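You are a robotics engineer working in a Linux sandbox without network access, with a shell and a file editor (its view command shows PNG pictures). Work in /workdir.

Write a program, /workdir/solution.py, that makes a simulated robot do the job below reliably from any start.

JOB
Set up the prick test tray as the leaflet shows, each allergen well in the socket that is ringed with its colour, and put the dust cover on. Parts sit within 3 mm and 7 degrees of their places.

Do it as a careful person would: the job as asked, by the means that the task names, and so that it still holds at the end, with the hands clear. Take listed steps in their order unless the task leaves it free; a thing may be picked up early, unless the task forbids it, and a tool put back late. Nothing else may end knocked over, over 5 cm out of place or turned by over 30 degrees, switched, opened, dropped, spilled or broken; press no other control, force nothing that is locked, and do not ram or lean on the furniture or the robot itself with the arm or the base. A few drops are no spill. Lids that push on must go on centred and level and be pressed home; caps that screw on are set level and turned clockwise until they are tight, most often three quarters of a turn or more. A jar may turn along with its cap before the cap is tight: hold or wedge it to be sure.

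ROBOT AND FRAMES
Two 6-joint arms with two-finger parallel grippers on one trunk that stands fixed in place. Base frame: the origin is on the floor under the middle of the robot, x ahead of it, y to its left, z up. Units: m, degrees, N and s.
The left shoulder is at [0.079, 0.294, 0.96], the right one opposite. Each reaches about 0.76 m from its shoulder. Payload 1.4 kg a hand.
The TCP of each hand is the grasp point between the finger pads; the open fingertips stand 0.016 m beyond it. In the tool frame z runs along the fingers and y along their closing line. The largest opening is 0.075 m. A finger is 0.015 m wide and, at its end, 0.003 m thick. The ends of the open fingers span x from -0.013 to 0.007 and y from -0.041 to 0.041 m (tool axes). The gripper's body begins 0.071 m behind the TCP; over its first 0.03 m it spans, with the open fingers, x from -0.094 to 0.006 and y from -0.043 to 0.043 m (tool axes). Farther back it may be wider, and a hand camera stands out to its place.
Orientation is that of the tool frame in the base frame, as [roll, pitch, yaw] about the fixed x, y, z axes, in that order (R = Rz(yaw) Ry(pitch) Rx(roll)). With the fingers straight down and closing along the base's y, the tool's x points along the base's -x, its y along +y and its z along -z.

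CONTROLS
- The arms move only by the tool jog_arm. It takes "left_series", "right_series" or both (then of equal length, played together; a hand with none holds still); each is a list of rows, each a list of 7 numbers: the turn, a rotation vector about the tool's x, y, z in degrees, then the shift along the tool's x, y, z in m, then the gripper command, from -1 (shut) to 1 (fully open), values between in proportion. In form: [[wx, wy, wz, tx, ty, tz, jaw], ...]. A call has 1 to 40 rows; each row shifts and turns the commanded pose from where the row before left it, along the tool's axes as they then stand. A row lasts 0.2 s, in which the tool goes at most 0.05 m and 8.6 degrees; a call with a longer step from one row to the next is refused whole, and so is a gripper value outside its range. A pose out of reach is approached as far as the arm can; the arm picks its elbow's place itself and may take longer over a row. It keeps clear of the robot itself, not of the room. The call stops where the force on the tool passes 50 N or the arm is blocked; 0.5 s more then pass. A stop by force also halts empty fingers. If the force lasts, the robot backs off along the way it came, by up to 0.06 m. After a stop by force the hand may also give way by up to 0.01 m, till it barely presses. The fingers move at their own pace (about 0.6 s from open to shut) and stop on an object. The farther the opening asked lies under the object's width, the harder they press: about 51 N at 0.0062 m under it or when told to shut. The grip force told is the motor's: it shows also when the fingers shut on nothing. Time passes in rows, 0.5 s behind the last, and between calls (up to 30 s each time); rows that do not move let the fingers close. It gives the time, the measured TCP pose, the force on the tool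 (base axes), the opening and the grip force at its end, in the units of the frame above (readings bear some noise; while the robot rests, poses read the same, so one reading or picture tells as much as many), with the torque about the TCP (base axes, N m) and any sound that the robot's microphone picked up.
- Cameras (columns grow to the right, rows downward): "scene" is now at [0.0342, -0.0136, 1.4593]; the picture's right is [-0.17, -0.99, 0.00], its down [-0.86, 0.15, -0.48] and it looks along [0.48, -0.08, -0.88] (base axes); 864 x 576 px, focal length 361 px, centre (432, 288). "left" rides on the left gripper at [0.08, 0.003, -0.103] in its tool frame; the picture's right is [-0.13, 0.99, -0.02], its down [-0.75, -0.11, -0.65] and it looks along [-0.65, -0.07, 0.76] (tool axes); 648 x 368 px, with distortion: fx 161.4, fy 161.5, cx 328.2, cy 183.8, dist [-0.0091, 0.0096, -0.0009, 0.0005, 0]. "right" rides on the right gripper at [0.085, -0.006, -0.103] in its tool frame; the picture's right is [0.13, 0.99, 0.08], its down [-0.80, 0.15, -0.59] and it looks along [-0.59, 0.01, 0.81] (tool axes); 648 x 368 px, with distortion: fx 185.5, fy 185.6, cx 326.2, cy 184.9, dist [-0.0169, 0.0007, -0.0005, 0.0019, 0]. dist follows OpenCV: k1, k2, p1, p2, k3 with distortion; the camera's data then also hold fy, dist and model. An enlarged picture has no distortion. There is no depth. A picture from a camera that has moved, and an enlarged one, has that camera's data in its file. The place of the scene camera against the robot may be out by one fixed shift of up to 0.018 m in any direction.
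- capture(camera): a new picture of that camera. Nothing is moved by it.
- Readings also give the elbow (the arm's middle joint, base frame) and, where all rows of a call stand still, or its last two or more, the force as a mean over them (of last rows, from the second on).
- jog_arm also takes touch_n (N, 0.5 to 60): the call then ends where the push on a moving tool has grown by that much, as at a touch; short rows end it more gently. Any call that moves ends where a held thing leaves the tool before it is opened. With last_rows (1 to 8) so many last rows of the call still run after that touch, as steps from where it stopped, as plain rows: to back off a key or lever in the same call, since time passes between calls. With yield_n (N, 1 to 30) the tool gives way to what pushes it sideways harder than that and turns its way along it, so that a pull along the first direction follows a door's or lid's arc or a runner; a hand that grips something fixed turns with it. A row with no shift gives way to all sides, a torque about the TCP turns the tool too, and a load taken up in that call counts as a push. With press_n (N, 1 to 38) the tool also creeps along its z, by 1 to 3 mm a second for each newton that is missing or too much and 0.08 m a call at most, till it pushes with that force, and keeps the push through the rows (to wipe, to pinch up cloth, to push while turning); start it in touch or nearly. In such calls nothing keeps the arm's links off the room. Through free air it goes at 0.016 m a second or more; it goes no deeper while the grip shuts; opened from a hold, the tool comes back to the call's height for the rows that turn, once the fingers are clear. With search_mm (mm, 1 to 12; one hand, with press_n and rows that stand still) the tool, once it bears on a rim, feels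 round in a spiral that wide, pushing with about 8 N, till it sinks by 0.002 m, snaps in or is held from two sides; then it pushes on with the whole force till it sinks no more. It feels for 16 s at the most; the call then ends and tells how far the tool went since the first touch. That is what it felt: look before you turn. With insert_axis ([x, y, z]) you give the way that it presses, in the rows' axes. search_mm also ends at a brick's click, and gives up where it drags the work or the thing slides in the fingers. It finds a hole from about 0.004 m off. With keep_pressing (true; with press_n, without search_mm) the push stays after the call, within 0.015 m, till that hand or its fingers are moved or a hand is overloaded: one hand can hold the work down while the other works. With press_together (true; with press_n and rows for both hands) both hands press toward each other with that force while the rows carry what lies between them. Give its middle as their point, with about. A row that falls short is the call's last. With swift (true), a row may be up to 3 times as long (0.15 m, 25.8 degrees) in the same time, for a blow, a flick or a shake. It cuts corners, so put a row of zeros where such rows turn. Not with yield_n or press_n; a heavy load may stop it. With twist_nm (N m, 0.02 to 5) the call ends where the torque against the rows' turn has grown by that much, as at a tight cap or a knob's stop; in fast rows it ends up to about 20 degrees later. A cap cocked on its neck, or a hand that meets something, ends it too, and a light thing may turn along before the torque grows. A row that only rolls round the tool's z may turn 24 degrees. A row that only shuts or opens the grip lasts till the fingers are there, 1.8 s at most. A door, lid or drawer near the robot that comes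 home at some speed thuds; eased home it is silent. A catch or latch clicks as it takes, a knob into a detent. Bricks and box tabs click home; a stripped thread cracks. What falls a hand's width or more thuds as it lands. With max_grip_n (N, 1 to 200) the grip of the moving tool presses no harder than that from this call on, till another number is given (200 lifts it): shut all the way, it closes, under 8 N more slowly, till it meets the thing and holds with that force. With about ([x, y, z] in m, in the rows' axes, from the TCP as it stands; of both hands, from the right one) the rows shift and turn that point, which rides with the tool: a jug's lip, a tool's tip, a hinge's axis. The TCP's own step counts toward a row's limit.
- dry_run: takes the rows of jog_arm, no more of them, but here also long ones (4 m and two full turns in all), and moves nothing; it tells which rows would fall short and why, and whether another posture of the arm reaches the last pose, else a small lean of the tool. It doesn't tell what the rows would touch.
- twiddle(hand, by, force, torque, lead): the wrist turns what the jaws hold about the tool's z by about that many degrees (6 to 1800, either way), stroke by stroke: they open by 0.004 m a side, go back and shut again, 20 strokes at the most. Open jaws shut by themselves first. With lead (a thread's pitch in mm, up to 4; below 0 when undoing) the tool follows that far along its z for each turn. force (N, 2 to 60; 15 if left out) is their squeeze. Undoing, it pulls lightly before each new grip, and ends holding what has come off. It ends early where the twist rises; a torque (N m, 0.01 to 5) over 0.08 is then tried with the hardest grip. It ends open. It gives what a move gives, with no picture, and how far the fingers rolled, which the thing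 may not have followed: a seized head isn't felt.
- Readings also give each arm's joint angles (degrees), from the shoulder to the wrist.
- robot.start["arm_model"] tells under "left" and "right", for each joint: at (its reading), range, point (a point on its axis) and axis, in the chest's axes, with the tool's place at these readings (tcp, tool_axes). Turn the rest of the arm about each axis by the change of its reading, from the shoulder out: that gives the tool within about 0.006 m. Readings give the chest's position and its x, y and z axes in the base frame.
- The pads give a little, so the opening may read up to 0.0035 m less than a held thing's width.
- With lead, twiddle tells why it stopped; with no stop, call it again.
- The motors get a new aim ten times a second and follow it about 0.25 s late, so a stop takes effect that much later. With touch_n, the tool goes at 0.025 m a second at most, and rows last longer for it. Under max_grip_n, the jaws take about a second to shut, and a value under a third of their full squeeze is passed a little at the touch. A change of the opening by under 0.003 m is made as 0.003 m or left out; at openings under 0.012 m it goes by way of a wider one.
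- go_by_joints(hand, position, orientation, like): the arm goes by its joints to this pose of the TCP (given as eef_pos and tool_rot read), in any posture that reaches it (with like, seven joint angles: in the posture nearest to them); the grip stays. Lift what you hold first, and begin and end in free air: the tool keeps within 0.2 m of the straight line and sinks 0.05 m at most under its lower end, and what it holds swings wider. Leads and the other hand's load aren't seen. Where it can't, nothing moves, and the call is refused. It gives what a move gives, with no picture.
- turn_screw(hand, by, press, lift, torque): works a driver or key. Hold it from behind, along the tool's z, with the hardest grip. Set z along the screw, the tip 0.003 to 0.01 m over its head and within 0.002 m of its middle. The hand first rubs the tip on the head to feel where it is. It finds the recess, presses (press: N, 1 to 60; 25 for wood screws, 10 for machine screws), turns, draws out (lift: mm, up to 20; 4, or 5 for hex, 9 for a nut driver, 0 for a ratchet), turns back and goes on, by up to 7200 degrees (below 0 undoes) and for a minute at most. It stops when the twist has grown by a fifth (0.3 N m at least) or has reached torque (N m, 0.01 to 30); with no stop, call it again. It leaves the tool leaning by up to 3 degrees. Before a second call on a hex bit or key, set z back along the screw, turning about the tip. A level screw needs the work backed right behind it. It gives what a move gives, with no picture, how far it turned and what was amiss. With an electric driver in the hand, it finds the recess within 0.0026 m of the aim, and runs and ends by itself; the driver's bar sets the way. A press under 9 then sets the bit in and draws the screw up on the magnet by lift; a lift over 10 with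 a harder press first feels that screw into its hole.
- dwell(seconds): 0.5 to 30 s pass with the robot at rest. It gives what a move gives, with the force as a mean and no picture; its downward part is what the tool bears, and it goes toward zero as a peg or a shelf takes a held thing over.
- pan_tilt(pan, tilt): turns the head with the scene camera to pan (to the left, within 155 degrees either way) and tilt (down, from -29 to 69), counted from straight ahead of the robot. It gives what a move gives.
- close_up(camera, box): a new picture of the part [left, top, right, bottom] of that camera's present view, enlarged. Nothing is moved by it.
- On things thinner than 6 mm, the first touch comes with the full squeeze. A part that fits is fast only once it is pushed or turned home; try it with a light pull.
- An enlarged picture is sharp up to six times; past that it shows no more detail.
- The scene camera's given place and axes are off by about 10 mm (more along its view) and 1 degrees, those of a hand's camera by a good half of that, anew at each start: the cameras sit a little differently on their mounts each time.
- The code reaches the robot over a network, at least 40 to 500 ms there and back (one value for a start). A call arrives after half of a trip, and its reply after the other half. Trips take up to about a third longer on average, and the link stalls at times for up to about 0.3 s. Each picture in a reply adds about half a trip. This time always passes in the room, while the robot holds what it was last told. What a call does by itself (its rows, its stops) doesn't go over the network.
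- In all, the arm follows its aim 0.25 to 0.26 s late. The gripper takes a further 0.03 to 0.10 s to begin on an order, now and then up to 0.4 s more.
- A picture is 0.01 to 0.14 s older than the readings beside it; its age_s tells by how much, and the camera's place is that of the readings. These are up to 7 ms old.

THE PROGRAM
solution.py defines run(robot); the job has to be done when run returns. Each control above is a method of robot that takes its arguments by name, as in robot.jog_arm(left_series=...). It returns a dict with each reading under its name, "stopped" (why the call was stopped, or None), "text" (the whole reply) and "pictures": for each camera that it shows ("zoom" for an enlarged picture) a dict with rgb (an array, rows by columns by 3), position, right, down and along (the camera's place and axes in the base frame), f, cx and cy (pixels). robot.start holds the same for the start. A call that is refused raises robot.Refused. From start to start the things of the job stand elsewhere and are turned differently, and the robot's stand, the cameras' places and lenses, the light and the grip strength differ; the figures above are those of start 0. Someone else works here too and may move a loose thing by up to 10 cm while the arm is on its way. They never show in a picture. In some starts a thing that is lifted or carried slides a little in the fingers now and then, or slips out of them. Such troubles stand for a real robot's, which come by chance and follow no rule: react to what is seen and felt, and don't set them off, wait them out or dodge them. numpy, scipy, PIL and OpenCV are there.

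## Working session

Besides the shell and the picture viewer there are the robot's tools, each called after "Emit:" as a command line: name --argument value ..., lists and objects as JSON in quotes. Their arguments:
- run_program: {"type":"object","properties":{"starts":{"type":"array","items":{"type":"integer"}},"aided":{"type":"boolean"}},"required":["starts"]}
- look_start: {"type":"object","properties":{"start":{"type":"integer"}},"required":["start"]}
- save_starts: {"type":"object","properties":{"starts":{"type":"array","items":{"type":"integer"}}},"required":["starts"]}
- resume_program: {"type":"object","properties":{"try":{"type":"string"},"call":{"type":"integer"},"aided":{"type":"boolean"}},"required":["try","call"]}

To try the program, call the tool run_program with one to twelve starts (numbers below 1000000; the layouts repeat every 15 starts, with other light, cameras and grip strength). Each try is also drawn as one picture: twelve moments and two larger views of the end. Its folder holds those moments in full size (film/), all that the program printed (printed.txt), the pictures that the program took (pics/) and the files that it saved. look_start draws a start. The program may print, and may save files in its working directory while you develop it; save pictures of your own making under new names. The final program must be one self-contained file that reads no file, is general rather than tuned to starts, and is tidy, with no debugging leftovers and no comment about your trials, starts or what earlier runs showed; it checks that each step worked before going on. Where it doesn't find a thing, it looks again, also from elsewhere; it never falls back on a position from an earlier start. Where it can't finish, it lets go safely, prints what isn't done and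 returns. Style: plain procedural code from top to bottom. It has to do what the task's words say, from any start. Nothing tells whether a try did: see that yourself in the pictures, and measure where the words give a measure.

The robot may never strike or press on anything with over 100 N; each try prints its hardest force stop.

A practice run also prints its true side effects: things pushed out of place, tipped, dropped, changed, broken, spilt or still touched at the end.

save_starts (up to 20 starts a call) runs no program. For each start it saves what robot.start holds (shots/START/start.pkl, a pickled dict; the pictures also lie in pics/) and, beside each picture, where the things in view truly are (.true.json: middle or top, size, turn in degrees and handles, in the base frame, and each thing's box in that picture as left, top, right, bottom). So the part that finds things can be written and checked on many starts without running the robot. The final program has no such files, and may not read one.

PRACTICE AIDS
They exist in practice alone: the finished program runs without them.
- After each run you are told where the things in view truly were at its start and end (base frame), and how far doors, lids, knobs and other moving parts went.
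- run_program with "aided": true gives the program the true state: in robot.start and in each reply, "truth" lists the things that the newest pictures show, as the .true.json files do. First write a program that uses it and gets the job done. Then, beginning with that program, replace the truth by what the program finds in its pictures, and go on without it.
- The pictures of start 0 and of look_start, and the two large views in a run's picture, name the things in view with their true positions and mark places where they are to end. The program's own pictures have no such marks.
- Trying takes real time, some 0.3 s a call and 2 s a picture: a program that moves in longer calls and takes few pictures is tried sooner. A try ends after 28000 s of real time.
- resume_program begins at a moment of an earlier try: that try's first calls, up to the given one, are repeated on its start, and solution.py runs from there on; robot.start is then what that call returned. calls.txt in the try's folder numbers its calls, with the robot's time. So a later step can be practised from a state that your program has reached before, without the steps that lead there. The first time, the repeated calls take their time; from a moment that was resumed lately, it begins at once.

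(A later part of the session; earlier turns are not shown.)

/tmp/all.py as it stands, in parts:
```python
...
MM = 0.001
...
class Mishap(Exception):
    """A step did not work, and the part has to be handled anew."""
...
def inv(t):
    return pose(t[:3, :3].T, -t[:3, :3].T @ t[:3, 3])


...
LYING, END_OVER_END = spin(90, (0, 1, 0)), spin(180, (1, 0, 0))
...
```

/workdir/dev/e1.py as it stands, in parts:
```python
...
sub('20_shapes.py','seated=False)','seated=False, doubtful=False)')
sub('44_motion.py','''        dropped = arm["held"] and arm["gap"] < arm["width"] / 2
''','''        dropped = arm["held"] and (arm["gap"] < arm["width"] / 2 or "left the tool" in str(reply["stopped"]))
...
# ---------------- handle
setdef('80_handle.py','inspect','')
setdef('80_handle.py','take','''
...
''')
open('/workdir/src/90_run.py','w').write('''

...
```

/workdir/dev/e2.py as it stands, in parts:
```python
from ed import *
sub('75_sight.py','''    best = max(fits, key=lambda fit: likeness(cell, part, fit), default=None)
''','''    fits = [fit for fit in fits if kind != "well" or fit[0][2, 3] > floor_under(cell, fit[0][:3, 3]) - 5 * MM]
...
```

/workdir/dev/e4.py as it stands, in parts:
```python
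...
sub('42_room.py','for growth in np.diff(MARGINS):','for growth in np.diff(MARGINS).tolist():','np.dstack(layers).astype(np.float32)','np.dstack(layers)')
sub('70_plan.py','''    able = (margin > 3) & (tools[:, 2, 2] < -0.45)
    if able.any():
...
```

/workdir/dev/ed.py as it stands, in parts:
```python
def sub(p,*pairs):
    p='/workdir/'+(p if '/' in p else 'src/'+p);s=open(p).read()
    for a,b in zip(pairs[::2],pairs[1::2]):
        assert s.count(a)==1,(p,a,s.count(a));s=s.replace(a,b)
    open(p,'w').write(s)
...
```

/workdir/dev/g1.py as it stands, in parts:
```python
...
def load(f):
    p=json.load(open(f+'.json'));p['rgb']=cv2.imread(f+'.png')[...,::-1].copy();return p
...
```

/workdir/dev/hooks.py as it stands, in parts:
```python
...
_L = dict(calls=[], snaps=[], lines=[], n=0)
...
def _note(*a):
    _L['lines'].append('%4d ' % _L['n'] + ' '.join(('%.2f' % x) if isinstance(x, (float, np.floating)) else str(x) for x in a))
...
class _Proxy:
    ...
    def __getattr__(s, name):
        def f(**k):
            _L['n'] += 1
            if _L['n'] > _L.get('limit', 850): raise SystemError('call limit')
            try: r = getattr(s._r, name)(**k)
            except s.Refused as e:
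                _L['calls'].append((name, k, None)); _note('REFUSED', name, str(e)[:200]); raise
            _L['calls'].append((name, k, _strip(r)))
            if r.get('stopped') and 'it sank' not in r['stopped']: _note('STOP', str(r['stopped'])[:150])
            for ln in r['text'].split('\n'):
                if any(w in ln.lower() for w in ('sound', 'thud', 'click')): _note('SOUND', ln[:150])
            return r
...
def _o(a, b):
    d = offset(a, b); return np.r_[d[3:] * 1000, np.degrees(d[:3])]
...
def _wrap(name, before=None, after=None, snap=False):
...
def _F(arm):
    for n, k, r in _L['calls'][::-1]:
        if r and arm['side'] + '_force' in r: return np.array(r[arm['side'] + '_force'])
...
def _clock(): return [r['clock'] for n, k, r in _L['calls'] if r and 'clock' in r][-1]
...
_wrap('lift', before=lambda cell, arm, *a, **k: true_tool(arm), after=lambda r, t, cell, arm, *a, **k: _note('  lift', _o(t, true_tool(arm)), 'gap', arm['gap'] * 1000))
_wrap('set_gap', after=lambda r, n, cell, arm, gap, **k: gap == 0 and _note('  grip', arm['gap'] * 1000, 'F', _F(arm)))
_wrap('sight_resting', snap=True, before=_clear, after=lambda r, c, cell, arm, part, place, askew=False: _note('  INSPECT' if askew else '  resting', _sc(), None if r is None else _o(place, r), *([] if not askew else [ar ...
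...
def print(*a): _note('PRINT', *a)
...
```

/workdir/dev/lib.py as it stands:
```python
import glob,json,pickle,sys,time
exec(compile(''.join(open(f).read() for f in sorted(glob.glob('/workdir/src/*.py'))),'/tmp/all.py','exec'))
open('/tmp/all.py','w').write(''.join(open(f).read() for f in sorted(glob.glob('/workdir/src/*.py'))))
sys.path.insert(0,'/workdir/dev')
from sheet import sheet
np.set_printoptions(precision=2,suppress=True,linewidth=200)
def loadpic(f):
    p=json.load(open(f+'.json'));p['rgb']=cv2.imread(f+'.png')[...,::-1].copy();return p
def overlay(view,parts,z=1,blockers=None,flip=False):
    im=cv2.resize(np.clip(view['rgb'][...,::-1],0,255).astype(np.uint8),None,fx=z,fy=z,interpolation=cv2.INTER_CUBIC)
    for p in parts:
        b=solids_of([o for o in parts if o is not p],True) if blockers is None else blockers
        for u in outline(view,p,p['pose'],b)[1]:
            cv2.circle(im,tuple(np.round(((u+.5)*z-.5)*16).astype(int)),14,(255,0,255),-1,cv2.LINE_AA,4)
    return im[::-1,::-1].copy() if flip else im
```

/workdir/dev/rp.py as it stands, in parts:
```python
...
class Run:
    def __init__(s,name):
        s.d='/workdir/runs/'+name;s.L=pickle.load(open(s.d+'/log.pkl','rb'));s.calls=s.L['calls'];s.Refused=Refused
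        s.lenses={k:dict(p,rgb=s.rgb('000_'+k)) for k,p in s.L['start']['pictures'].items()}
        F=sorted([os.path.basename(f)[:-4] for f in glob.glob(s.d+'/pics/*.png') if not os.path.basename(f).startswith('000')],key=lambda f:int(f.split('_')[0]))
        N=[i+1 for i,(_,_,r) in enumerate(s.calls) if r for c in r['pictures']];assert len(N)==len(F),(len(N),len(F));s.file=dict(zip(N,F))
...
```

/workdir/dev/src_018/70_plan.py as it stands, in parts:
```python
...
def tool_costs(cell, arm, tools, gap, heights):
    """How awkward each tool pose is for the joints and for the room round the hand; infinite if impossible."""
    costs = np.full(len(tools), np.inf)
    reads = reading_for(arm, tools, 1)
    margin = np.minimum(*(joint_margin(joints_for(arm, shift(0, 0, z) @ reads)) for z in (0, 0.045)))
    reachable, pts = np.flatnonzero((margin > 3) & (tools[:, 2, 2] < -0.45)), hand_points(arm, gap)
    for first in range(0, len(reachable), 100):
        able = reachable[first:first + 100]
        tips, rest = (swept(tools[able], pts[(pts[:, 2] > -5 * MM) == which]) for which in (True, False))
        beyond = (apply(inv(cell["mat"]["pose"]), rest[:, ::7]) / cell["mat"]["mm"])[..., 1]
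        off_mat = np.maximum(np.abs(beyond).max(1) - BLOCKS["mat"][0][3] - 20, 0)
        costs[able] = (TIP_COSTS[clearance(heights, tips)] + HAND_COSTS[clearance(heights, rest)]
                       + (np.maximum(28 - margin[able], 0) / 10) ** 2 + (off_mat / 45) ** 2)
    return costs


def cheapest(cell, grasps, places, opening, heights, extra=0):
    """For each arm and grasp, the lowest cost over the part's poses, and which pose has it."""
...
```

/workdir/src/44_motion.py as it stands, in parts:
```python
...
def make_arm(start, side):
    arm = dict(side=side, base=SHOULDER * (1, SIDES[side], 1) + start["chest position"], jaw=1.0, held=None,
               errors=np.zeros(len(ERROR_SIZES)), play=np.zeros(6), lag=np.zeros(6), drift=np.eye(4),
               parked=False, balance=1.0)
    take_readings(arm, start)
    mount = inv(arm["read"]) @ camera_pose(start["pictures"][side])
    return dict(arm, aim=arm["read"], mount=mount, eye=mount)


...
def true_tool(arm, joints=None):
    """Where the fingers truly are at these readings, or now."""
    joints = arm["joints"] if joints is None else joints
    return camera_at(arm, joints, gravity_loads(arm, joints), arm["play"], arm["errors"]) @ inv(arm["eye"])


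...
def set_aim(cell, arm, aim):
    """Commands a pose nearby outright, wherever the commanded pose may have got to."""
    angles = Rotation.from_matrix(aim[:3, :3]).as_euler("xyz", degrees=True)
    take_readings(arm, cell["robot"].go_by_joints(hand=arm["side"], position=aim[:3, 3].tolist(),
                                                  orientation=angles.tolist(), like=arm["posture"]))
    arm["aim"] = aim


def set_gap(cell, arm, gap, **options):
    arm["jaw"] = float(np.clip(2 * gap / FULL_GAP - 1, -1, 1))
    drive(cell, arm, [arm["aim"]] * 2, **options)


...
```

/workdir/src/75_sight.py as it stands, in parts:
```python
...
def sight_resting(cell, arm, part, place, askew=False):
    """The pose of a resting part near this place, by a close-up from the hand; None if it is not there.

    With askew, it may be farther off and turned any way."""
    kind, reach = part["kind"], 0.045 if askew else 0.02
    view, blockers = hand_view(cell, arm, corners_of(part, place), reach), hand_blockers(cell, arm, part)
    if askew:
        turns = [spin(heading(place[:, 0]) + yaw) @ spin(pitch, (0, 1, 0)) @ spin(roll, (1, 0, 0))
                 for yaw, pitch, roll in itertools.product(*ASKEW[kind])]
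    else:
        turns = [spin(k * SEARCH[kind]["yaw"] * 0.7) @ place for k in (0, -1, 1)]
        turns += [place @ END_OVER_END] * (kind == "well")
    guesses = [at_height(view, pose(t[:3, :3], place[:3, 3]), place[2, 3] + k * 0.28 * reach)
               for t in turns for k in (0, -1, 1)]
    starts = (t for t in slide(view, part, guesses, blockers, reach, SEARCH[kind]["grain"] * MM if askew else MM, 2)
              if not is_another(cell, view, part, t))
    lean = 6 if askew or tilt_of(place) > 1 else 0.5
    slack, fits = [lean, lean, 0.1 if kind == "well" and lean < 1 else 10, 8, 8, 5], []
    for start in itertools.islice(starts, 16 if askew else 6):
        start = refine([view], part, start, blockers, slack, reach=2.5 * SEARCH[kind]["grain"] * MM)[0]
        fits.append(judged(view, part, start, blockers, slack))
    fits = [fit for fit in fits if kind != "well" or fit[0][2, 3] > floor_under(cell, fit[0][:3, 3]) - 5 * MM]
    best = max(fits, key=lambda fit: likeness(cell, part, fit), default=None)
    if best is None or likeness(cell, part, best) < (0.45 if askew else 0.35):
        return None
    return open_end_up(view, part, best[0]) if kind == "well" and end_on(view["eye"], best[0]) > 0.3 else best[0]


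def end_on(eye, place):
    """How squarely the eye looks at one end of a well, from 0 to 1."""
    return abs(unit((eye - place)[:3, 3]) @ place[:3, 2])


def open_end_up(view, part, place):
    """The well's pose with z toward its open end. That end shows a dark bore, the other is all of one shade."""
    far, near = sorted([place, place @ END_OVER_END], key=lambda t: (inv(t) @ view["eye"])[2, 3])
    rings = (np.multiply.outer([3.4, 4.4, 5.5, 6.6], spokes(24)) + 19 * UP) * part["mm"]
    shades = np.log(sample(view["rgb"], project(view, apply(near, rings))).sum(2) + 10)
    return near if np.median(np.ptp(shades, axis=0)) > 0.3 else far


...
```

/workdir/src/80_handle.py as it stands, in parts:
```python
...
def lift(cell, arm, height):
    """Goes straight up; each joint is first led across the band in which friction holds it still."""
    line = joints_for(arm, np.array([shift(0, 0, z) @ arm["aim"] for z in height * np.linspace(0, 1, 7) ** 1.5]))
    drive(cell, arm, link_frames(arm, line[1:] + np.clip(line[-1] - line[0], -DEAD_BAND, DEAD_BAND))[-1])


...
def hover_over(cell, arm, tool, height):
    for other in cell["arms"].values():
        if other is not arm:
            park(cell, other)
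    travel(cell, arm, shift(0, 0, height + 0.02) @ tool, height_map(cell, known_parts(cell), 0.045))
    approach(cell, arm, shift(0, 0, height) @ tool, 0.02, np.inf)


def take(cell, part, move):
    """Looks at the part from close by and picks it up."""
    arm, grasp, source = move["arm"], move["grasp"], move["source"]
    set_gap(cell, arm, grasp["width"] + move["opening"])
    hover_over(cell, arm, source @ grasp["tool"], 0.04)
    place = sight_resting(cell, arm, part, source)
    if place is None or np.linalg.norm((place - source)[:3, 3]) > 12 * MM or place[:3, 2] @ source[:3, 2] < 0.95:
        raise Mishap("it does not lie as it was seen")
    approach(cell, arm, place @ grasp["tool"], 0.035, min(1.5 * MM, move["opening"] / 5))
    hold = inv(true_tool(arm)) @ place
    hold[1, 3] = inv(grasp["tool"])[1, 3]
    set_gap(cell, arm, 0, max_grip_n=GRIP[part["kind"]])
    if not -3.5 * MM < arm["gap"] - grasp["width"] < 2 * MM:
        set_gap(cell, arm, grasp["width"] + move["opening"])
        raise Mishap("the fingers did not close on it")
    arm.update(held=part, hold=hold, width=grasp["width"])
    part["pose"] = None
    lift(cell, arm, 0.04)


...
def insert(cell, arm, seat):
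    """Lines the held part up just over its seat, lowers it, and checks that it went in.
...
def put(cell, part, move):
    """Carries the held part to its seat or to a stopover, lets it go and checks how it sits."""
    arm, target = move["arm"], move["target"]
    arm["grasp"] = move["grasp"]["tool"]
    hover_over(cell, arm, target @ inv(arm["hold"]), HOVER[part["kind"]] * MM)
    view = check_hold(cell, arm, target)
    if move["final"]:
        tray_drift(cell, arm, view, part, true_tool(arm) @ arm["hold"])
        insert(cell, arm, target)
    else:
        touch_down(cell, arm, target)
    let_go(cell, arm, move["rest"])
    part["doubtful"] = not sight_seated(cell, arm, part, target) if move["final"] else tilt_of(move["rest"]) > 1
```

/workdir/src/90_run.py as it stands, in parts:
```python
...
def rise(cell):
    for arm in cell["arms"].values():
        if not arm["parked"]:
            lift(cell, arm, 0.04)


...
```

View /tmp/a.png

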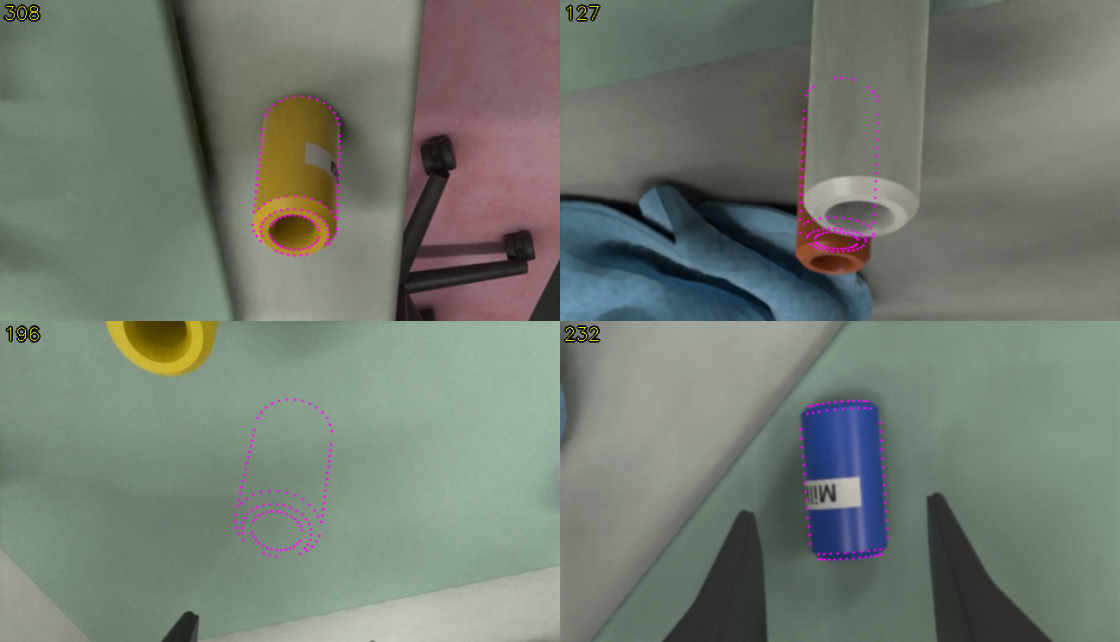

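```bash
cd /workdir/dev; grep "== yellow" ../runs/018_start5/log.txt; cat ../src/42_room.py; python3 - <<'E'
from rp import *
import collections,re
L=pickle.load(open('../runs/018_start5/log.pkl','rb'))
n,k,r=L['calls'][306];print([l[:300] for l in r['text'].split('\n') if not l.startswith(('left_','chest','head'))][:12],r['stopped'])
C=collections.Counter()
for f in sorted(glob.glob('../runs/018_*')):
    for n,k,r in pickle.load(open(f+'/log.pkl','rb'))['calls']:
        if n=='jog_arm' and r:
            for l in r['text'].split('\n'):
                if not l.startswith(('left_','right_','chest','head','clock')) and 'allow a turn' not in l: C[re.sub(r'[-\d.]+','#',l)[:150]]+=1
print(C)
E
```

```text
 301 == yellow right 83/20>60/20 w18 c0.1  0.11 t=686
 315 == yellow right 84/12>72/10 w18 c0.0  0.11 t=718


# ---------------------------------------------------------------- room for the hand

# Cross sections in the tool frame: z, x from and to, y from and to. A finger's y counts from its pad.
FINGER = np.array([(16, -3.5, 7, 0, 3), (-12, -28, 7, 0, 8), (-39, -55, 7, 0, 19), (-50, -94, 7, 0, 23),
                   (-62, -94, 7, 0, 25)])
PALM = np.array([(-62, -96, 7, -45, 45), (-88, -96, 7, -45, 45), (-100, -75, -13, -31, 31),
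                 (-200, -75, -13, -31, 31)])
STAND = (-0.1, 0, 0.255, 0.5, 0, 0.92)
MAP_CORNER, MAP_CELL, MAP_SHAPE = np.array([-0.05, -0.75]), 1.5 * MM, (660, 1000)
MARGINS = np.array([0, 1.5, 3, 4.5, 7.5, 12, 18, 27]) * MM


def hand_pieces(arm, gap):
    """The hand as convex pieces, each given by its two end sections, in millimetres; the camera comes last."""
    finger = FINGER + np.array([0, 0, 0, 1, 1]) * gap / MM / 2
    x, y, z = apply(arm["eye"], (0, 0, -12 * MM)) / MM
    camera = np.array([(z + dz, x - 13, x + 13, y - 12, y + 12) for dz in (13, -13)])
    return [ends for body in (finger, finger * (1, 1, 1, -1, -1), PALM, camera) for ends in zip(body, body[1:])]


def hand_solids(arm, gap, tool):
    """The pieces of the hand that can hide things from its camera."""
    corners = [[(x, y, s[0]) for s in ends for x in s[1:3] for y in s[3:]] for ends in hand_pieces(arm, gap)[:-1]]
    return [placed(planes_of(np.array(c) * MM), tool) for c in corners]


def hand_points(arm, gap):
    pts = []
    for a, b in hand_pieces(arm, gap):
        spacing = np.interp(a[0], (-100, -62, -12, 16), (22, 14, 11, 5))
        for z, x0, x1, y0, y1 in np.linspace(a, b, int((a[0] - b[0]) / spacing) + 2):
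            xs, ys = (np.linspace(p, q, int(abs(q - p) / spacing) + 2) for p, q in ((x0, x1), (y0, y1)))
            pts += [(x, y, z) for x in xs for y in (y0, y1)] + [(x, y, z) for x in (x0, x1) for y in ys]
    return np.unique(np.round(pts, 2), axis=0) * MM


def surface_points(part):
    return np.vstack([part["edges"][::3, :3], *part["corners"]])


def map_cells(pts):
    return np.clip(((pts[..., :2] - MAP_CORNER) / MAP_CELL + 0.5).astype(np.int32), 0, np.array(MAP_SHAPE) - 1)


def height_map(cell, parts, blanket=0.0):
    """For each margin, how high a point must be to keep it from bench, leaflet, stand and the given parts.

    blanket: the height to be kept free over the whole bench, for things not yet known."""
    mat = cell["mat"]
    grid = np.dstack(np.indices(MAP_SHAPE)) * MAP_CELL + MAP_CORNER - mat["pose"][:2, 3]
    back, left = np.moveaxis(grid @ mat["pose"][:2, :2] / mat["mm"], -1, 0)
    leaflet = np.clip(1.8 * (back - np.where(left < 270, cell["leaflet"], 250)) * mat["mm"], 0, 0.35)
    height = (mat["pose"][2, 3] - MAT_THICKNESS + np.maximum(leaflet, blanket)).astype(np.float32)
    blocks = [apply(part["pose"], corners) for part in [mat, *parts] for corners in part["corners"]]
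    for corners in blocks + [block_corners(*STAND)]:
        hull = cv2.convexHull(np.ascontiguousarray(map_cells(corners)[:, ::-1], np.int32))
        height = np.maximum(height, cv2.fillConvexPoly(np.zeros_like(height), hull, corners[:, 2].max()))
    layers = [height]
    for growth in np.diff(MARGINS).tolist():
        width = 2 * round(growth / MAP_CELL) + 1
        layers.append(cv2.dilate(layers[-1], cv2.getStructuringElement(cv2.MORPH_ELLIPSE, (width, width))) + growth)
    return np.dstack(layers)


def swept(poses, pts):
    """The points as they lie at each of the poses."""
    return pts @ np.swapaxes(poses[..., :3, :3], -1, -2) + poses[..., None, :3, 3]


def lacking_height(heights, pts):
    """For each set of points and each margin, how far the set would have to rise to keep that margin."""
    cells = map_cells(pts)
    return (heights[cells[..., 0], cells[..., 1]] - pts[..., 2:].astype(np.float32)).max(-2)


def clearance(heights, pts):
    """How many of the margins each set of points keeps; none where it touches something."""
    return (lacking_height(heights, pts) < 0).sum(-1)
['clock: 699.5', 'right_eef_pos: [0.207, 0.0569, 0.8113]', 'right_tool_rot: [174.7, 22.9, -108.5]', 'right_force: [-0.1, -0.2, 1.0]', 'right_wrist_torque: [0.02, 0.05, 0.0]', 'right_finger_gap: 0.0323', 'right_grip_force: 0.0', 'right_joint angles: [64.9, 25.2, 0.0, 114.9, 17.7, 82.2, -6.1]', 'right_elbow: [0.1159, -0.1801, 1.1988]', "right hand out of reach, approached as far as the arm can: row 9 (row 9: the arm would meet the robot's body; short by 0.006 m and 0.0 degrees)", "right joints allow a turn about the tool's z of: [130.0, 0.0]"] None
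Counter({'the left tool went since the first touch: [#, #, #]': 39, 'the right tool went since the first touch: [#, #, #]': 21, 'stopped in row # (right hand): it sank and bears again, or is held from two sides; the commanded pose is now the measured one': 10, 'stopped in row # (left hand): it sank and bears again, or is held from two sides; the commanded pose is now the measured one': 10, 'stops so far: #, the hardest at # N': 4, "right hand out of reach, approached as far as the arm can: row # (row #: the arm would meet the robot's body; short by # m and # degrees)": 4, 'stopped in row # (left hand): the held thing left the tool; the commanded pose is now the measured one': 1, 'stopped in row # (left hand): the force on the tool passed its limit at # N (the readings are from after the stop); the commanded pose is now the meas': 1, 'stopped in row # (right hand): the held thing left the tool; the commanded pose is now the measured one': 1, "left hand out of reach, approached as far as the arm can: row # (row #: the arm can't take that pose from this posture; short by # m and # degrees)": 1})
```

```bash
cd /workdir/dev; python3 - <<'E'
from ed import *
sub('44_motion.py','               parked=False, balance=1.0)','               parked=False, balance=1.0, tried=[])')
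sub('70_plan.py','''    """How awkward each tool pose is for the joints and for the room round the hand; infinite if impossible."""''',
'''    """How awkward each tool pose is for the joints and for the room round the hand; infinite if impossible.

    A pose that has been tried costs more, so that a second attempt differs from the first."""''',
'''(off_mat / 45) ** 2)
    return costs
''','''(off_mat / 45) ** 2)
    for tried in arm["tried"]:
        costs += 3 * np.exp(-(((tools - tried) * (1.6, 1.6, 1.6, 60)) ** 2).sum((1, 2)))
    return costs
''')
sub('80_handle.py','''    set_gap(cell, arm, grasp["width"] + move["opening"])
    hover_over(''','''    arm["tried"].append(source @ grasp["tool"])
    set_gap(cell, arm, grasp["width"] + move["opening"])
    hover_over(''','''    hold = inv(true_tool(arm)) @ place
''','''    hold = inv(true_tool(arm)) @ place
    if np.linalg.norm((hold @ grasp["tool"])[:3, 3]) > 5 * MM:
        raise Mishap("the hand could not get to it")
''','''    part["pose"] = None
    lift(cell, arm, 0.04)
''','''    arm["tried"].pop()
    part["pose"] = None
    lift(cell, arm, 0.04)
''','''        insert(cell, arm, target)
''','''        arm["tried"].append(target @ arm["grasp"])
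        insert(cell, arm, target)
        arm["tried"].pop()
''')
sub('75_sight.py','''    return open_end_up(view, part, best[0]) if kind == "well" and end_on(view["eye"], best[0]) > 0.3 else best[0]
''','''    found = best[0]
    if kind == "well" and end_on(view["eye"], found) > 0.3:
        return open_end_up(view, part, found)
    return found @ END_OVER_END if kind == "well" and found[:, 2] @ place[:, 2] < 0 else found
''')
sub('90_run.py','''        if not arm["parked"]:
            lift(''','''        if not arm["parked"]:
            set_aim(cell, arm, arm["read"])
            lift(''')
s=open('/workdir/dev/hooks.py').read()
s=s.replace("_wrap('set_gap'","_wrap('set_aim', before=lambda cell, arm, aim: (arm['read'], _clock() if _L['n'] else 0), after=lambda r, c, cell, arm, aim: aim[2, 3] != 1.0 and _note('  set_aim', _o(c[0], aim), '->', _o(c[0], arm['read']), _F(arm), _clock() - c[1]))\n_wrap('set_gap'")
s=s.replace("('sound', 'thud', 'click')","('sound', 'thud', 'click', 'out of reach')")
open('/workdir/dev/hooks.py','w').write(s)
E
sh build.sh; timeout 500 python3 mock.py 018_start3 1 0.02| cut -c1-400
```

```text
1816 solution.py
['applicator: it slipped out of the fingers', 'The tray is set up and covered.'] calls 402 real 50 cpu 53 MB 274
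 56 == red left -12/-10>84/-10 w18 c0.3 0.10 t=103 | 73 == brown left 0/30>36/30 w18 c0.3 0.09 t=0 | 90 == green right 48/30>84/30 w18 c0.3 0.10 t=0 | 109 == orange left -24/40>-96/40 w18 c0.8 0.10 t=0 | 128 == black right 119/20>72/20 w18 c0.1 0.11 t=0 | 155 == white right 60/40>72/40 w18 c0.8 0.11 t=0 | 172 == blue right 131/20>48/20 w18 c0.1 0.12 t=0 | 189 == yellow right 24/20>48/20 w18 c0.1 0
```

Emit:
run_program --starts '[0,1,2,6,8,9,10,12]' --aided true

```text
start 0: the program ran to its end; ended at 988 s after 475 calls; force stops 0; side effects: none; picture: runs/019_start0/film.png
truly, at the start (base frame, m): allergen well middle [0.539, 0.105, 0.762], turned -69.0 degrees; allergen well middle [0.306, -0.134, 0.754], turned -170.0 degrees; allergen well middle [0.282, 0.036, 0.754], turned -37.0 degrees; allergen well middle [0.432, 0.141, 0.762], turned -104.0 degrees; allergen well middle [0.495, 0.148, 0.762], turned 77.0 degrees; allergen well middle [0.561, 0.271, 0.745], turned -172.0 degrees; allergen well middle [0.364, 0.172, 0.762], turned -63.0 degrees; allergen well middle [0.594, 0.163, 0.762], turned -143.0 degrees; allergen well middle [0.439, 0.195, 0.762], turned 36.0 degrees; allergen well middle [0.491, 0.208, 0.762], turned -84.0 degrees; guide plate middle [0.395, -0.052, 0.768], turned -93.0 degrees; twin applicator middle [0.422, -0.202, 0.771], turned -172.0 degrees; twin applicator middle [0.456, -0.197, 0.771], turned -172.0 degrees; twin applicator middle [0.489, -0.192, 0.771], turned -172.0 degrees; twin applicator middle [0.523, -0.188, 0.771], turned -172.0 degrees; twin applicator middle [0.557, -0.183, 0.771], turned -172.0 degrees
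truly, at the end (base frame, m): allergen well middle [0.533, 0.034, 0.767], turned -138.0 degrees; allergen well middle [0.538, 0.001, 0.767], turned -119.0 degrees; allergen well middle [0.543, -0.033, 0.767], turned -26.0 degrees; allergen well middle [0.548, -0.067, 0.767], turned -119.0 degrees; allergen well middle [0.552, -0.101, 0.767], turned 89.0 degrees; allergen well middle [0.496, 0.029, 0.767], turned -18.0 degrees; allergen well middle [0.5, -0.005, 0.767], turned -10.0 degrees; allergen well middle [0.505, -0.038, 0.767], turned -142.0 degrees; allergen well middle [0.509, -0.072, 0.767], turned 35.0 degrees; allergen well middle [0.514, -0.106, 0.767], turned -168.0 degrees; guide plate middle [0.523, -0.036, 0.785], turned -83.0 degrees; twin applicator middle [0.534, -0.103, 0.788], turned -82.0 degrees; twin applicator middle [0.518, -0.003, 0.788], turned -82.0 degrees; twin applicator middle [0.515, 0.031, 0.788], turned -84.0 degrees; twin applicator middle [0.528, -0.07, 0.788], turned -80.0 degrees; twin applicator middle [0.525, -0.035, 0.788], turned -81.0 degrees
['The tray is set up and covered.'] calls 475 real 1237 cpu 103 MB 270

start 1: the program ran to its end; ended at 1049 s after 519 calls; force stops 0; side effects: none; picture: runs/019_start1/film.png
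truly, at the start (base frame, m): allergen well middle [0.308, 0.118, 0.764], turned -82.0 degrees; allergen well middle [0.626, 0.299, 0.747], turned 173.0 degrees; allergen well middle [0.606, 0.174, 0.764], turned -117.0 degrees; allergen well middle [0.291, 0.02, 0.756], turned 126.0 degrees; allergen well middle [0.55, 0.167, 0.764], turned 7.0 degrees; allergen well middle [0.288, 0.212, 0.756], turned -9.0 degrees; allergen well middle [0.504, 0.163, 0.764], turned 171.0 degrees; allergen well middle [0.599, 0.122, 0.763], turned -111.0 degrees; allergen well middle [0.491, 0.223, 0.764], turned 100.0 degrees; allergen well middle [0.619, -0.006, 0.763], turned 112.0 degrees; guide plate middle [0.366, -0.004, 0.77], turned 99.0 degrees; twin applicator middle [0.39, -0.152, 0.773], turned -3.0 degrees; twin applicator middle [0.426, -0.152, 0.773], turned -179.0 degrees; twin applicator middle [0.461, -0.153, 0.773], turned 179.0 degrees; twin applicator middle [0.497, -0.154, 0.773], turned 179.0 degrees; twin applicator middle [0.532, -0.154, 0.773], turned 179.0 degrees
truly, at the end (base frame, m): allergen well middle [0.544, 0.07, 0.769], turned -95.0 degrees; allergen well middle [0.543, -0.002, 0.769], turned 172.0 degrees; allergen well middle [0.542, -0.037, 0.769], turned 113.0 degrees; allergen well middle [0.542, -0.073, 0.769], turned -65.0 degrees; allergen well middle [0.505, 0.071, 0.769], turned 3.0 degrees; allergen well middle [0.504, 0.035, 0.769], turned -81.0 degrees; allergen well middle [0.503, 0.0, 0.769], turned -74.0 degrees; allergen well middle [0.503, -0.036, 0.769], turned 113.0 degrees; allergen well middle [0.502, -0.072, 0.769], turned 66.0 degrees; guide plate middle [0.522, -0.002, 0.788], turned 89.0 degrees; twin applicator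 middle [0.526, 0.035, 0.791], turned -91.0 degrees; twin applicator middle [0.524, 0.071, 0.791], turned 88.0 degrees; twin applicator middle [0.523, -0.002, 0.791], turned -90.0 degrees; twin applicator middle [0.523, -0.037, 0.791], turned -92.0 degrees; twin applicator middle [0.521, -0.072, 0.791], turned -92.0 degrees; dust cover middle [0.524, -0.001, 0.801], turned -91.0 degrees
['The tray is set up and covered.'] calls 519 real 1109 cpu 106 MB 261

start 2: the program ran to its end; ended at 870 s after 449 calls; force stops 0; side effects: none; picture: runs/019_start2/film.png
truly, at the start (base frame, m): allergen well middle [0.26, 0.299, 0.765], turned 144.0 degrees; allergen well middle [0.368, 0.259, 0.773], turned -112.0 degrees; allergen well middle [0.49, 0.202, 0.773], turned 15.0 degrees; allergen well middle [0.564, 0.076, 0.773], turned 172.0 degrees; allergen well middle [0.425, 0.262, 0.773], turned 37.0 degrees; allergen well middle [0.543, 0.175, 0.773], turned 13.0 degrees; allergen well middle [0.269, -0.073, 0.773], turned -18.0 degrees; allergen well middle [0.533, 0.258, 0.773], turned 173.0 degrees; allergen well middle [0.3, 0.287, 0.773], turned -138.0 degrees; allergen well middle [0.343, 0.138, 0.773], turned 25.0 degrees; guide plate middle [0.352, 0.01, 0.78], turned 91.0 degrees; twin applicator middle [0.347, -0.145, 0.782], turned 177.0 degrees; twin applicator middle [0.382, -0.147, 0.782], turned 177.0 degrees; twin applicator middle [0.418, -0.149, 0.782], turned 177.0 degrees; twin applicator middle [0.453, -0.15, 0.782], turned -1.0 degrees; twin applicator middle [0.489, -0.152, 0.782], turned 177.0 degrees
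truly, at the end (base frame, m): allergen well middle [0.507, 0.072, 0.779], turned -133.0 degrees; allergen well middle [0.506, 0.036, 0.779], turned 141.0 degrees; allergen well middle [0.503, -0.035, 0.779], turned 66.0 degrees; allergen well middle [0.5, -0.07, 0.779], turned -58.0 degrees; allergen well middle [0.468, 0.074, 0.779], turned -59.0 degrees; allergen well middle [0.467, 0.038, 0.779], turned -164.0 degrees; allergen well middle [0.465, 0.003, 0.779], turned 136.0 degrees; allergen well middle [0.463, -0.033, 0.779], turned 78.0 degrees; allergen well middle [0.462, -0.068, 0.779], turned -10.0 degrees; guide plate middle [0.484, 0.001, 0.798], turned 87.0 degrees; twin applicator middle [0.489, 0.074, 0.8], turned 87.0 degrees; twin applicator middle [0.484, 0.0, 0.8], turned -94.0 degrees; twin applicator middle [0.483, -0.035, 0.8], turned -95.0 degrees; twin applicator middle [0.48, -0.07, 0.8], turned 87.0 degrees; twin applicator middle [0.486, 0.036, 0.8], turned -93.0 degrees; dust cover middle [0.483, 0.001, 0.81], turned 87.0 degrees
['The tray is set up and covered.'] calls 449 real 927 cpu 58 MB 262

start 6: the program ran to its end; ended at 1275 s after 575 calls; force stops 0; side effects: none; picture: runs/019_start6/film.png
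truly, at the start (base frame, m): allergen well middle [0.402, 0.167, 0.76], turned 8.0 degrees; allergen well middle [0.554, 0.154, 0.76], turned 51.0 degrees; allergen well middle [0.607, 0.298, 0.744], turned 176.0 degrees; allergen well middle [0.466, 0.269, 0.76], turned 119.0 degrees; allergen well middle [0.473, 0.305, 0.752], turned -13.0 degrees; allergen well middle [0.331, 0.164, 0.76], turned 0.0 degrees; allergen well middle [0.546, 0.311, 0.752], turned 44.0 degrees; allergen well middle [0.554, 0.246, 0.76], turned 70.0 degrees; allergen well middle [0.61, 0.019, 0.76], turned -128.0 degrees; allergen well middle [0.494, 0.151, 0.76], turned -120.0 degrees; guide plate middle [0.389, 0.045, 0.766], turned 91.0 degrees; twin applicator middle [0.388, -0.115, 0.769], turned 176.0 degrees; twin applicator middle [0.422, -0.117, 0.769], turned 176.0 degrees; twin applicator middle [0.455, -0.12, 0.769], turned 176.0 degrees; twin applicator middle [0.489, -0.122, 0.769], turned 176.0 degrees; twin applicator middle [0.522, -0.125, 0.769], turned 176.0 degrees
truly, at the end (base frame, m): allergen well middle [0.545, 0.085, 0.765], turned 163.0 degrees; allergen well middle [0.543, 0.052, 0.765], turned -32.0 degrees; allergen well middle [0.54, 0.019, 0.765], turned -163.0 degrees; allergen well middle [0.537, -0.015, 0.765], turned 58.0 degrees; allergen well middle [0.535, -0.048, 0.765], turned -107.0 degrees; allergen well middle [0.508, 0.088, 0.765], turned -131.0 degrees; allergen well middle [0.506, 0.055, 0.765], turned 70.0 degrees; allergen well middle [0.503, 0.021, 0.765], turned 95.0 degrees; allergen well middle [0.5, -0.012, 0.765], turned -93.0 degrees; allergen well middle [0.498, -0.046, 0.765], turned -133.0 degrees; guide plate middle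 [0.521, 0.02, 0.783], turned 86.0 degrees; twin applicator middle [0.525, 0.054, 0.785], turned 86.0 degrees; twin applicator middle [0.522, 0.022, 0.785], turned 87.0 degrees; twin applicator middle [0.518, -0.047, 0.785], turned -94.0 degrees; twin applicator middle [0.526, 0.087, 0.785], turned 87.0 degrees; twin applicator middle [0.517, -0.013, 0.785], turned -93.0 degrees
['red well: it does not lie as it was seen', 'green well: it does not lie as it was seen', 'green well: it slid in the fingers', 'The tray is set up and covered.'] calls 575 real 1376 cpu 148 MB 267

start 8: the program ran to its end; ended at 872 s after 444 calls; force stops 0; side effects: none; picture: runs/019_start8/film.png
truly, at the start (base frame, m): allergen well middle [0.265, 0.182, 0.751], turned 51.0 degrees; allergen well middle [0.472, 0.443, 0.759], turned 24.0 degrees; allergen well middle [0.254, 0.417, 0.759], turned 105.0 degrees; allergen well middle [0.481, 0.337, 0.759], turned 54.0 degrees; allergen well middle [0.284, 0.112, 0.751], turned -86.0 degrees; allergen well middle [0.408, 0.343, 0.759], turned 105.0 degrees; allergen well middle [0.355, 0.358, 0.759], turned -39.0 degrees; allergen well middle [0.256, 0.308, 0.759], turned 0.0 degrees; allergen well middle [0.449, 0.385, 0.759], turned 59.0 degrees; allergen well middle [0.27, 0.267, 0.759], turned 19.0 degrees; guide plate middle [0.36, 0.181, 0.766], turned -77.0 degrees; twin applicator middle [0.417, 0.025, 0.768], turned -165.0 degrees; twin applicator middle [0.452, 0.034, 0.768], turned -165.0 degrees; twin applicator middle [0.486, 0.043, 0.768], turned -165.0 degrees; twin applicator middle [0.52, 0.053, 0.768], turned -165.0 degrees; twin applicator middle [0.555, 0.062, 0.768], turned -165.0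 degrees
truly, at the end (base frame, m): allergen well middle [0.505, 0.281, 0.765], turned 38.0 degrees; allergen well middle [0.514, 0.246, 0.765], turned -95.0 degrees; allergen well middle [0.523, 0.211, 0.765], turned -38.0 degrees; allergen well middle [0.532, 0.177, 0.765], turned 67.0 degrees; allergen well middle [0.542, 0.143, 0.765], turned -37.0 degrees; allergen well middle [0.467, 0.27, 0.765], turned -23.0 degrees; allergen well middle [0.476, 0.236, 0.765], turned -43.0 degrees; allergen well middle [0.485, 0.202, 0.765], turned 170.0 degrees; allergen well middle [0.495, 0.168, 0.765], turned -144.0 degrees; allergen well middle [0.504, 0.133, 0.765], turned -66.0 degrees; guide plate middle [0.504, 0.206, 0.783], turned -75.0 degrees; twin applicator middle [0.523, 0.138, 0.786], turned 105.0 degrees; twin applicator middle [0.486, 0.277, 0.786], turned 105.0 degrees; twin applicator middle [0.504, 0.207, 0.786], turned 105.0 degrees; twin applicator middle [0.513, 0.174, 0.786], turned 105.0 degrees; twin applicator middle [0.494, 0.242, 0.786], turned 106.0 degrees
['plate: it slipped out of the fingers', 'The tray is set up and covered.'] calls 444 real 988 cpu 69 MB 293

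start 9: the program ran to its end; ended at 1278 s after 624 calls; force stops 0; side effects: none; picture: runs/019_start9/film.png
truly, at the start (base frame, m): allergen well middle [0.539, 0.08, 0.765], turned -172.0 degrees; allergen well middle [0.654, 0.157, 0.765], turned -44.0 degrees; allergen well middle [0.326, 0.174, 0.757], turned 53.0 degrees; allergen well middle [0.347, 0.13, 0.765], turned -90.0 degrees; allergen well middle [0.428, 0.04, 0.765], turned 116.0 degrees; allergen well middle [0.613, 0.029, 0.765], turned 26.0 degrees; allergen well middle [0.424, 0.101, 0.765], turned -16.0 degrees; allergen well middle [0.586, 0.048, 0.765], turned 156.0 degrees; allergen well middle [0.352, -0.06, 0.765], turned -79.0 degrees; allergen well middle [0.395, 0.149, 0.765], turned 34.0 degrees; guide plate middle [0.416, -0.124, 0.772], turned -79.0 degrees; twin applicator middle [0.441, -0.257, 0.774], turned -179.0 degrees; twin applicator middle [0.475, -0.256, 0.774], turned -179.0 degrees; twin applicator middle [0.51, -0.255, 0.774], turned -179.0 degrees; twin applicator middle [0.545, -0.255, 0.774], turned -179.0 degrees; twin applicator middle [0.58, -0.254, 0.774], turned -179.0 degrees
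truly, at the end (base frame, m): allergen well middle [0.584, -0.034, 0.771], turned -88.0 degrees; allergen well middle [0.584, -0.069, 0.771], turned -89.0 degrees; allergen well middle [0.585, -0.104, 0.771], turned 90.0 degrees; allergen well middle [0.586, -0.139, 0.771], turned -53.0 degrees; allergen well middle [0.586, -0.173, 0.771], turned 91.0 degrees; allergen well middle [0.545, -0.035, 0.771], turned -17.0 degrees; allergen well middle [0.546, -0.07, 0.771], turned 19.0 degrees; allergen well middle [0.546, -0.104, 0.771], turned 162.0 degrees; allergen well middle [0.547, -0.139, 0.771], turned -53.0 degrees; allergen well middle [0.548, -0.174, 0.771], turned 127.0 degrees; guide plate middle [0.565, -0.105, 0.789], turned -89.0 degrees; twin applicator middle [0.565, -0.105, 0.792], turned -88.0 degrees; twin applicator middle [0.565, -0.035, 0.792], turned -89.0 degrees; twin applicator middle [0.565, -0.069, 0.792], turned -90.0 degrees; twin applicator middle [0.567, -0.174, 0.792], turned -90.0 degrees; twin applicator middle [0.567, -0.139, 0.792], turned -88.0 degrees
['cover: it could not be lined up with its seat', 'cover: the tray is not where it was', 'cover: it did not go into its seat', 'The tray is set up and covered.'] calls 624 real 1592 cpu 98 MB 268

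start 10: the program ran to its end; ended at 1155 s after 507 calls; force stops 0; side effects: none; picture: runs/019_start10/film.png
truly, at the start (base frame, m): allergen well middle [0.506, 0.017, 0.769], turned 60.0 degrees; allergen well middle [0.435, 0.217, 0.769], turned -93.0 degrees; allergen well middle [0.486, 0.191, 0.769], turned -101.0 degrees; allergen well middle [0.262, 0.268, 0.753], turned 179.0 degrees; allergen well middle [0.382, 0.13, 0.769], turned -49.0 degrees; allergen well middle [0.281, 0.181, 0.769], turned -111.0 degrees; allergen well middle [0.194, 0.008, 0.761], turned -102.0 degrees; allergen well middle [0.377, 0.226, 0.769], turned -37.0 degrees; allergen well middle [0.446, 0.149, 0.769], turned 100.0 degrees; allergen well middle [0.217, 0.218, 0.769], turned 105.0 degrees; guide plate middle [0.303, -0.028, 0.776], turned 97.0 degrees; twin applicator middle [0.317, -0.179, 0.778], turned -174.0 degrees; twin applicator middle [0.352, -0.175, 0.778], turned -174.0 degrees; twin applicator middle [0.387, -0.171, 0.778], turned 3.0 degrees; twin applicator middle [0.421, -0.168, 0.778], turned -174.0 degrees; twin applicator middle [0.456, -0.164, 0.778], turned -174.0 degrees
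truly, at the end (base frame, m): allergen well middle [0.44, 0.055, 0.775], turned -47.0 degrees; allergen well middle [0.444, 0.021, 0.775], turned -178.0 degrees; allergen well middle [0.448, -0.014, 0.775], turned 116.0 degrees; allergen well middle [0.452, -0.048, 0.775], turned 56.0 degrees; allergen well middle [0.456, -0.083, 0.775], turned -57.0 degrees; allergen well middle [0.402, 0.051, 0.775], turned -77.0 degrees; allergen well middle [0.406, 0.017, 0.775], turned 175.0 degrees; allergen well middle [0.41, -0.018, 0.775], turned -74.0 degrees; allergen well middle [0.413, -0.053, 0.775], turned 129.0 degrees; allergen well middle [0.417, -0.087, 0.775], turned 96.0 degrees; guide plate middle [0.429, -0.015, 0.793], turned 96.0 degrees; twin applicator middle [0.424, 0.02, 0.796], turned -84.0 degrees; twin applicator middle [0.427, -0.017, 0.796], turned -85.0 degrees; twin applicator middle [0.436, -0.085, 0.796], turned 95.0 degrees; twin applicator middle [0.432, -0.05, 0.796], turned -83.0 degrees; twin applicator middle [0.419, 0.053, 0.796], turned -84.0 degrees
['yellow well: it slid in the fingers', 'yellow well: it did not go into its seat', 'The tray is set up and covered.'] calls 507 real 1451 cpu 79 MB 267

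start 12: the program ran to its end; ended at 1035 s after 489 calls; force stops 0; side effects: none; picture: runs/019_start12/film.png
truly, at the start (base frame, m): allergen well middle [0.536, 0.26, 0.774], turned 28.0 degrees; allergen well middle [0.342, 0.241, 0.774], turned 136.0 degrees; allergen well middle [0.53, 0.209, 0.774], turned -12.0 degrees; allergen well middle [0.281, 0.33, 0.766], turned 50.0 degrees; allergen well middle [0.271, 0.022, 0.766], turned -59.0 degrees; allergen well middle [0.602, 0.196, 0.774], turned 111.0 degrees; allergen well middle [0.578, 0.092, 0.774], turned -70.0 degrees; allergen well middle [0.312, 0.303, 0.774], turned -123.0 degrees; allergen well middle [0.584, 0.276, 0.774], turned -50.0 degrees; allergen well middle [0.285, -0.05, 0.774], turned -165.0 degrees; guide plate middle [0.357, 0.052, 0.781], turned 93.0 degrees; twin applicator middle [0.37, -0.089, 0.783], turned -2.0 degrees; twin applicator middle [0.404, -0.091, 0.783], turned 178.0 degrees; twin applicator middle [0.438, -0.092, 0.783], turned 178.0 degrees; twin applicator middle [0.473, -0.094, 0.783], turned 178.0 degrees; twin applicator middle [0.507, -0.095, 0.783], turned 178.0 degrees
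truly, at the end (base frame, m): allergen well middle [0.524, 0.121, 0.78], turned -130.0 degrees; allergen well middle [0.523, 0.087, 0.78], turned -25.0 degrees; allergen well middle [0.521, 0.052, 0.78], turned -112.0 degrees; allergen well middle [0.52, 0.018, 0.78], turned -131.0 degrees; allergen well middle [0.519, -0.016, 0.78], turned -35.0 degrees; allergen well middle [0.486, 0.123, 0.78], turned 39.0 degrees; allergen well middle [0.485, 0.088, 0.78], turned -24.0 degrees; allergen well middle [0.483, 0.054, 0.78], turned 108.0 degrees; allergen well middle [0.482, 0.02, 0.78], turned -2.0 degrees; allergen well middle [0.481, -0.015, 0.78], turned -144.0 degrees; guide plate middle [0.503, 0.054, 0.798], turned 88.0 degrees; twin applicator middle [0.503, 0.054, 0.8], turned -92.0 degrees; twin applicator middle [0.501, -0.015, 0.8], turned 88.0 degrees; twin applicator middle [0.504, 0.123, 0.8], turned 87.0 degrees; twin applicator middle [0.504, 0.089, 0.8], turned 89.0 degrees; twin applicator middle [0.501, 0.018, 0.8], turned -93.0 degrees
['The tray is set up and covered.'] calls 489 real 1210 cpu 63 MB 254
```

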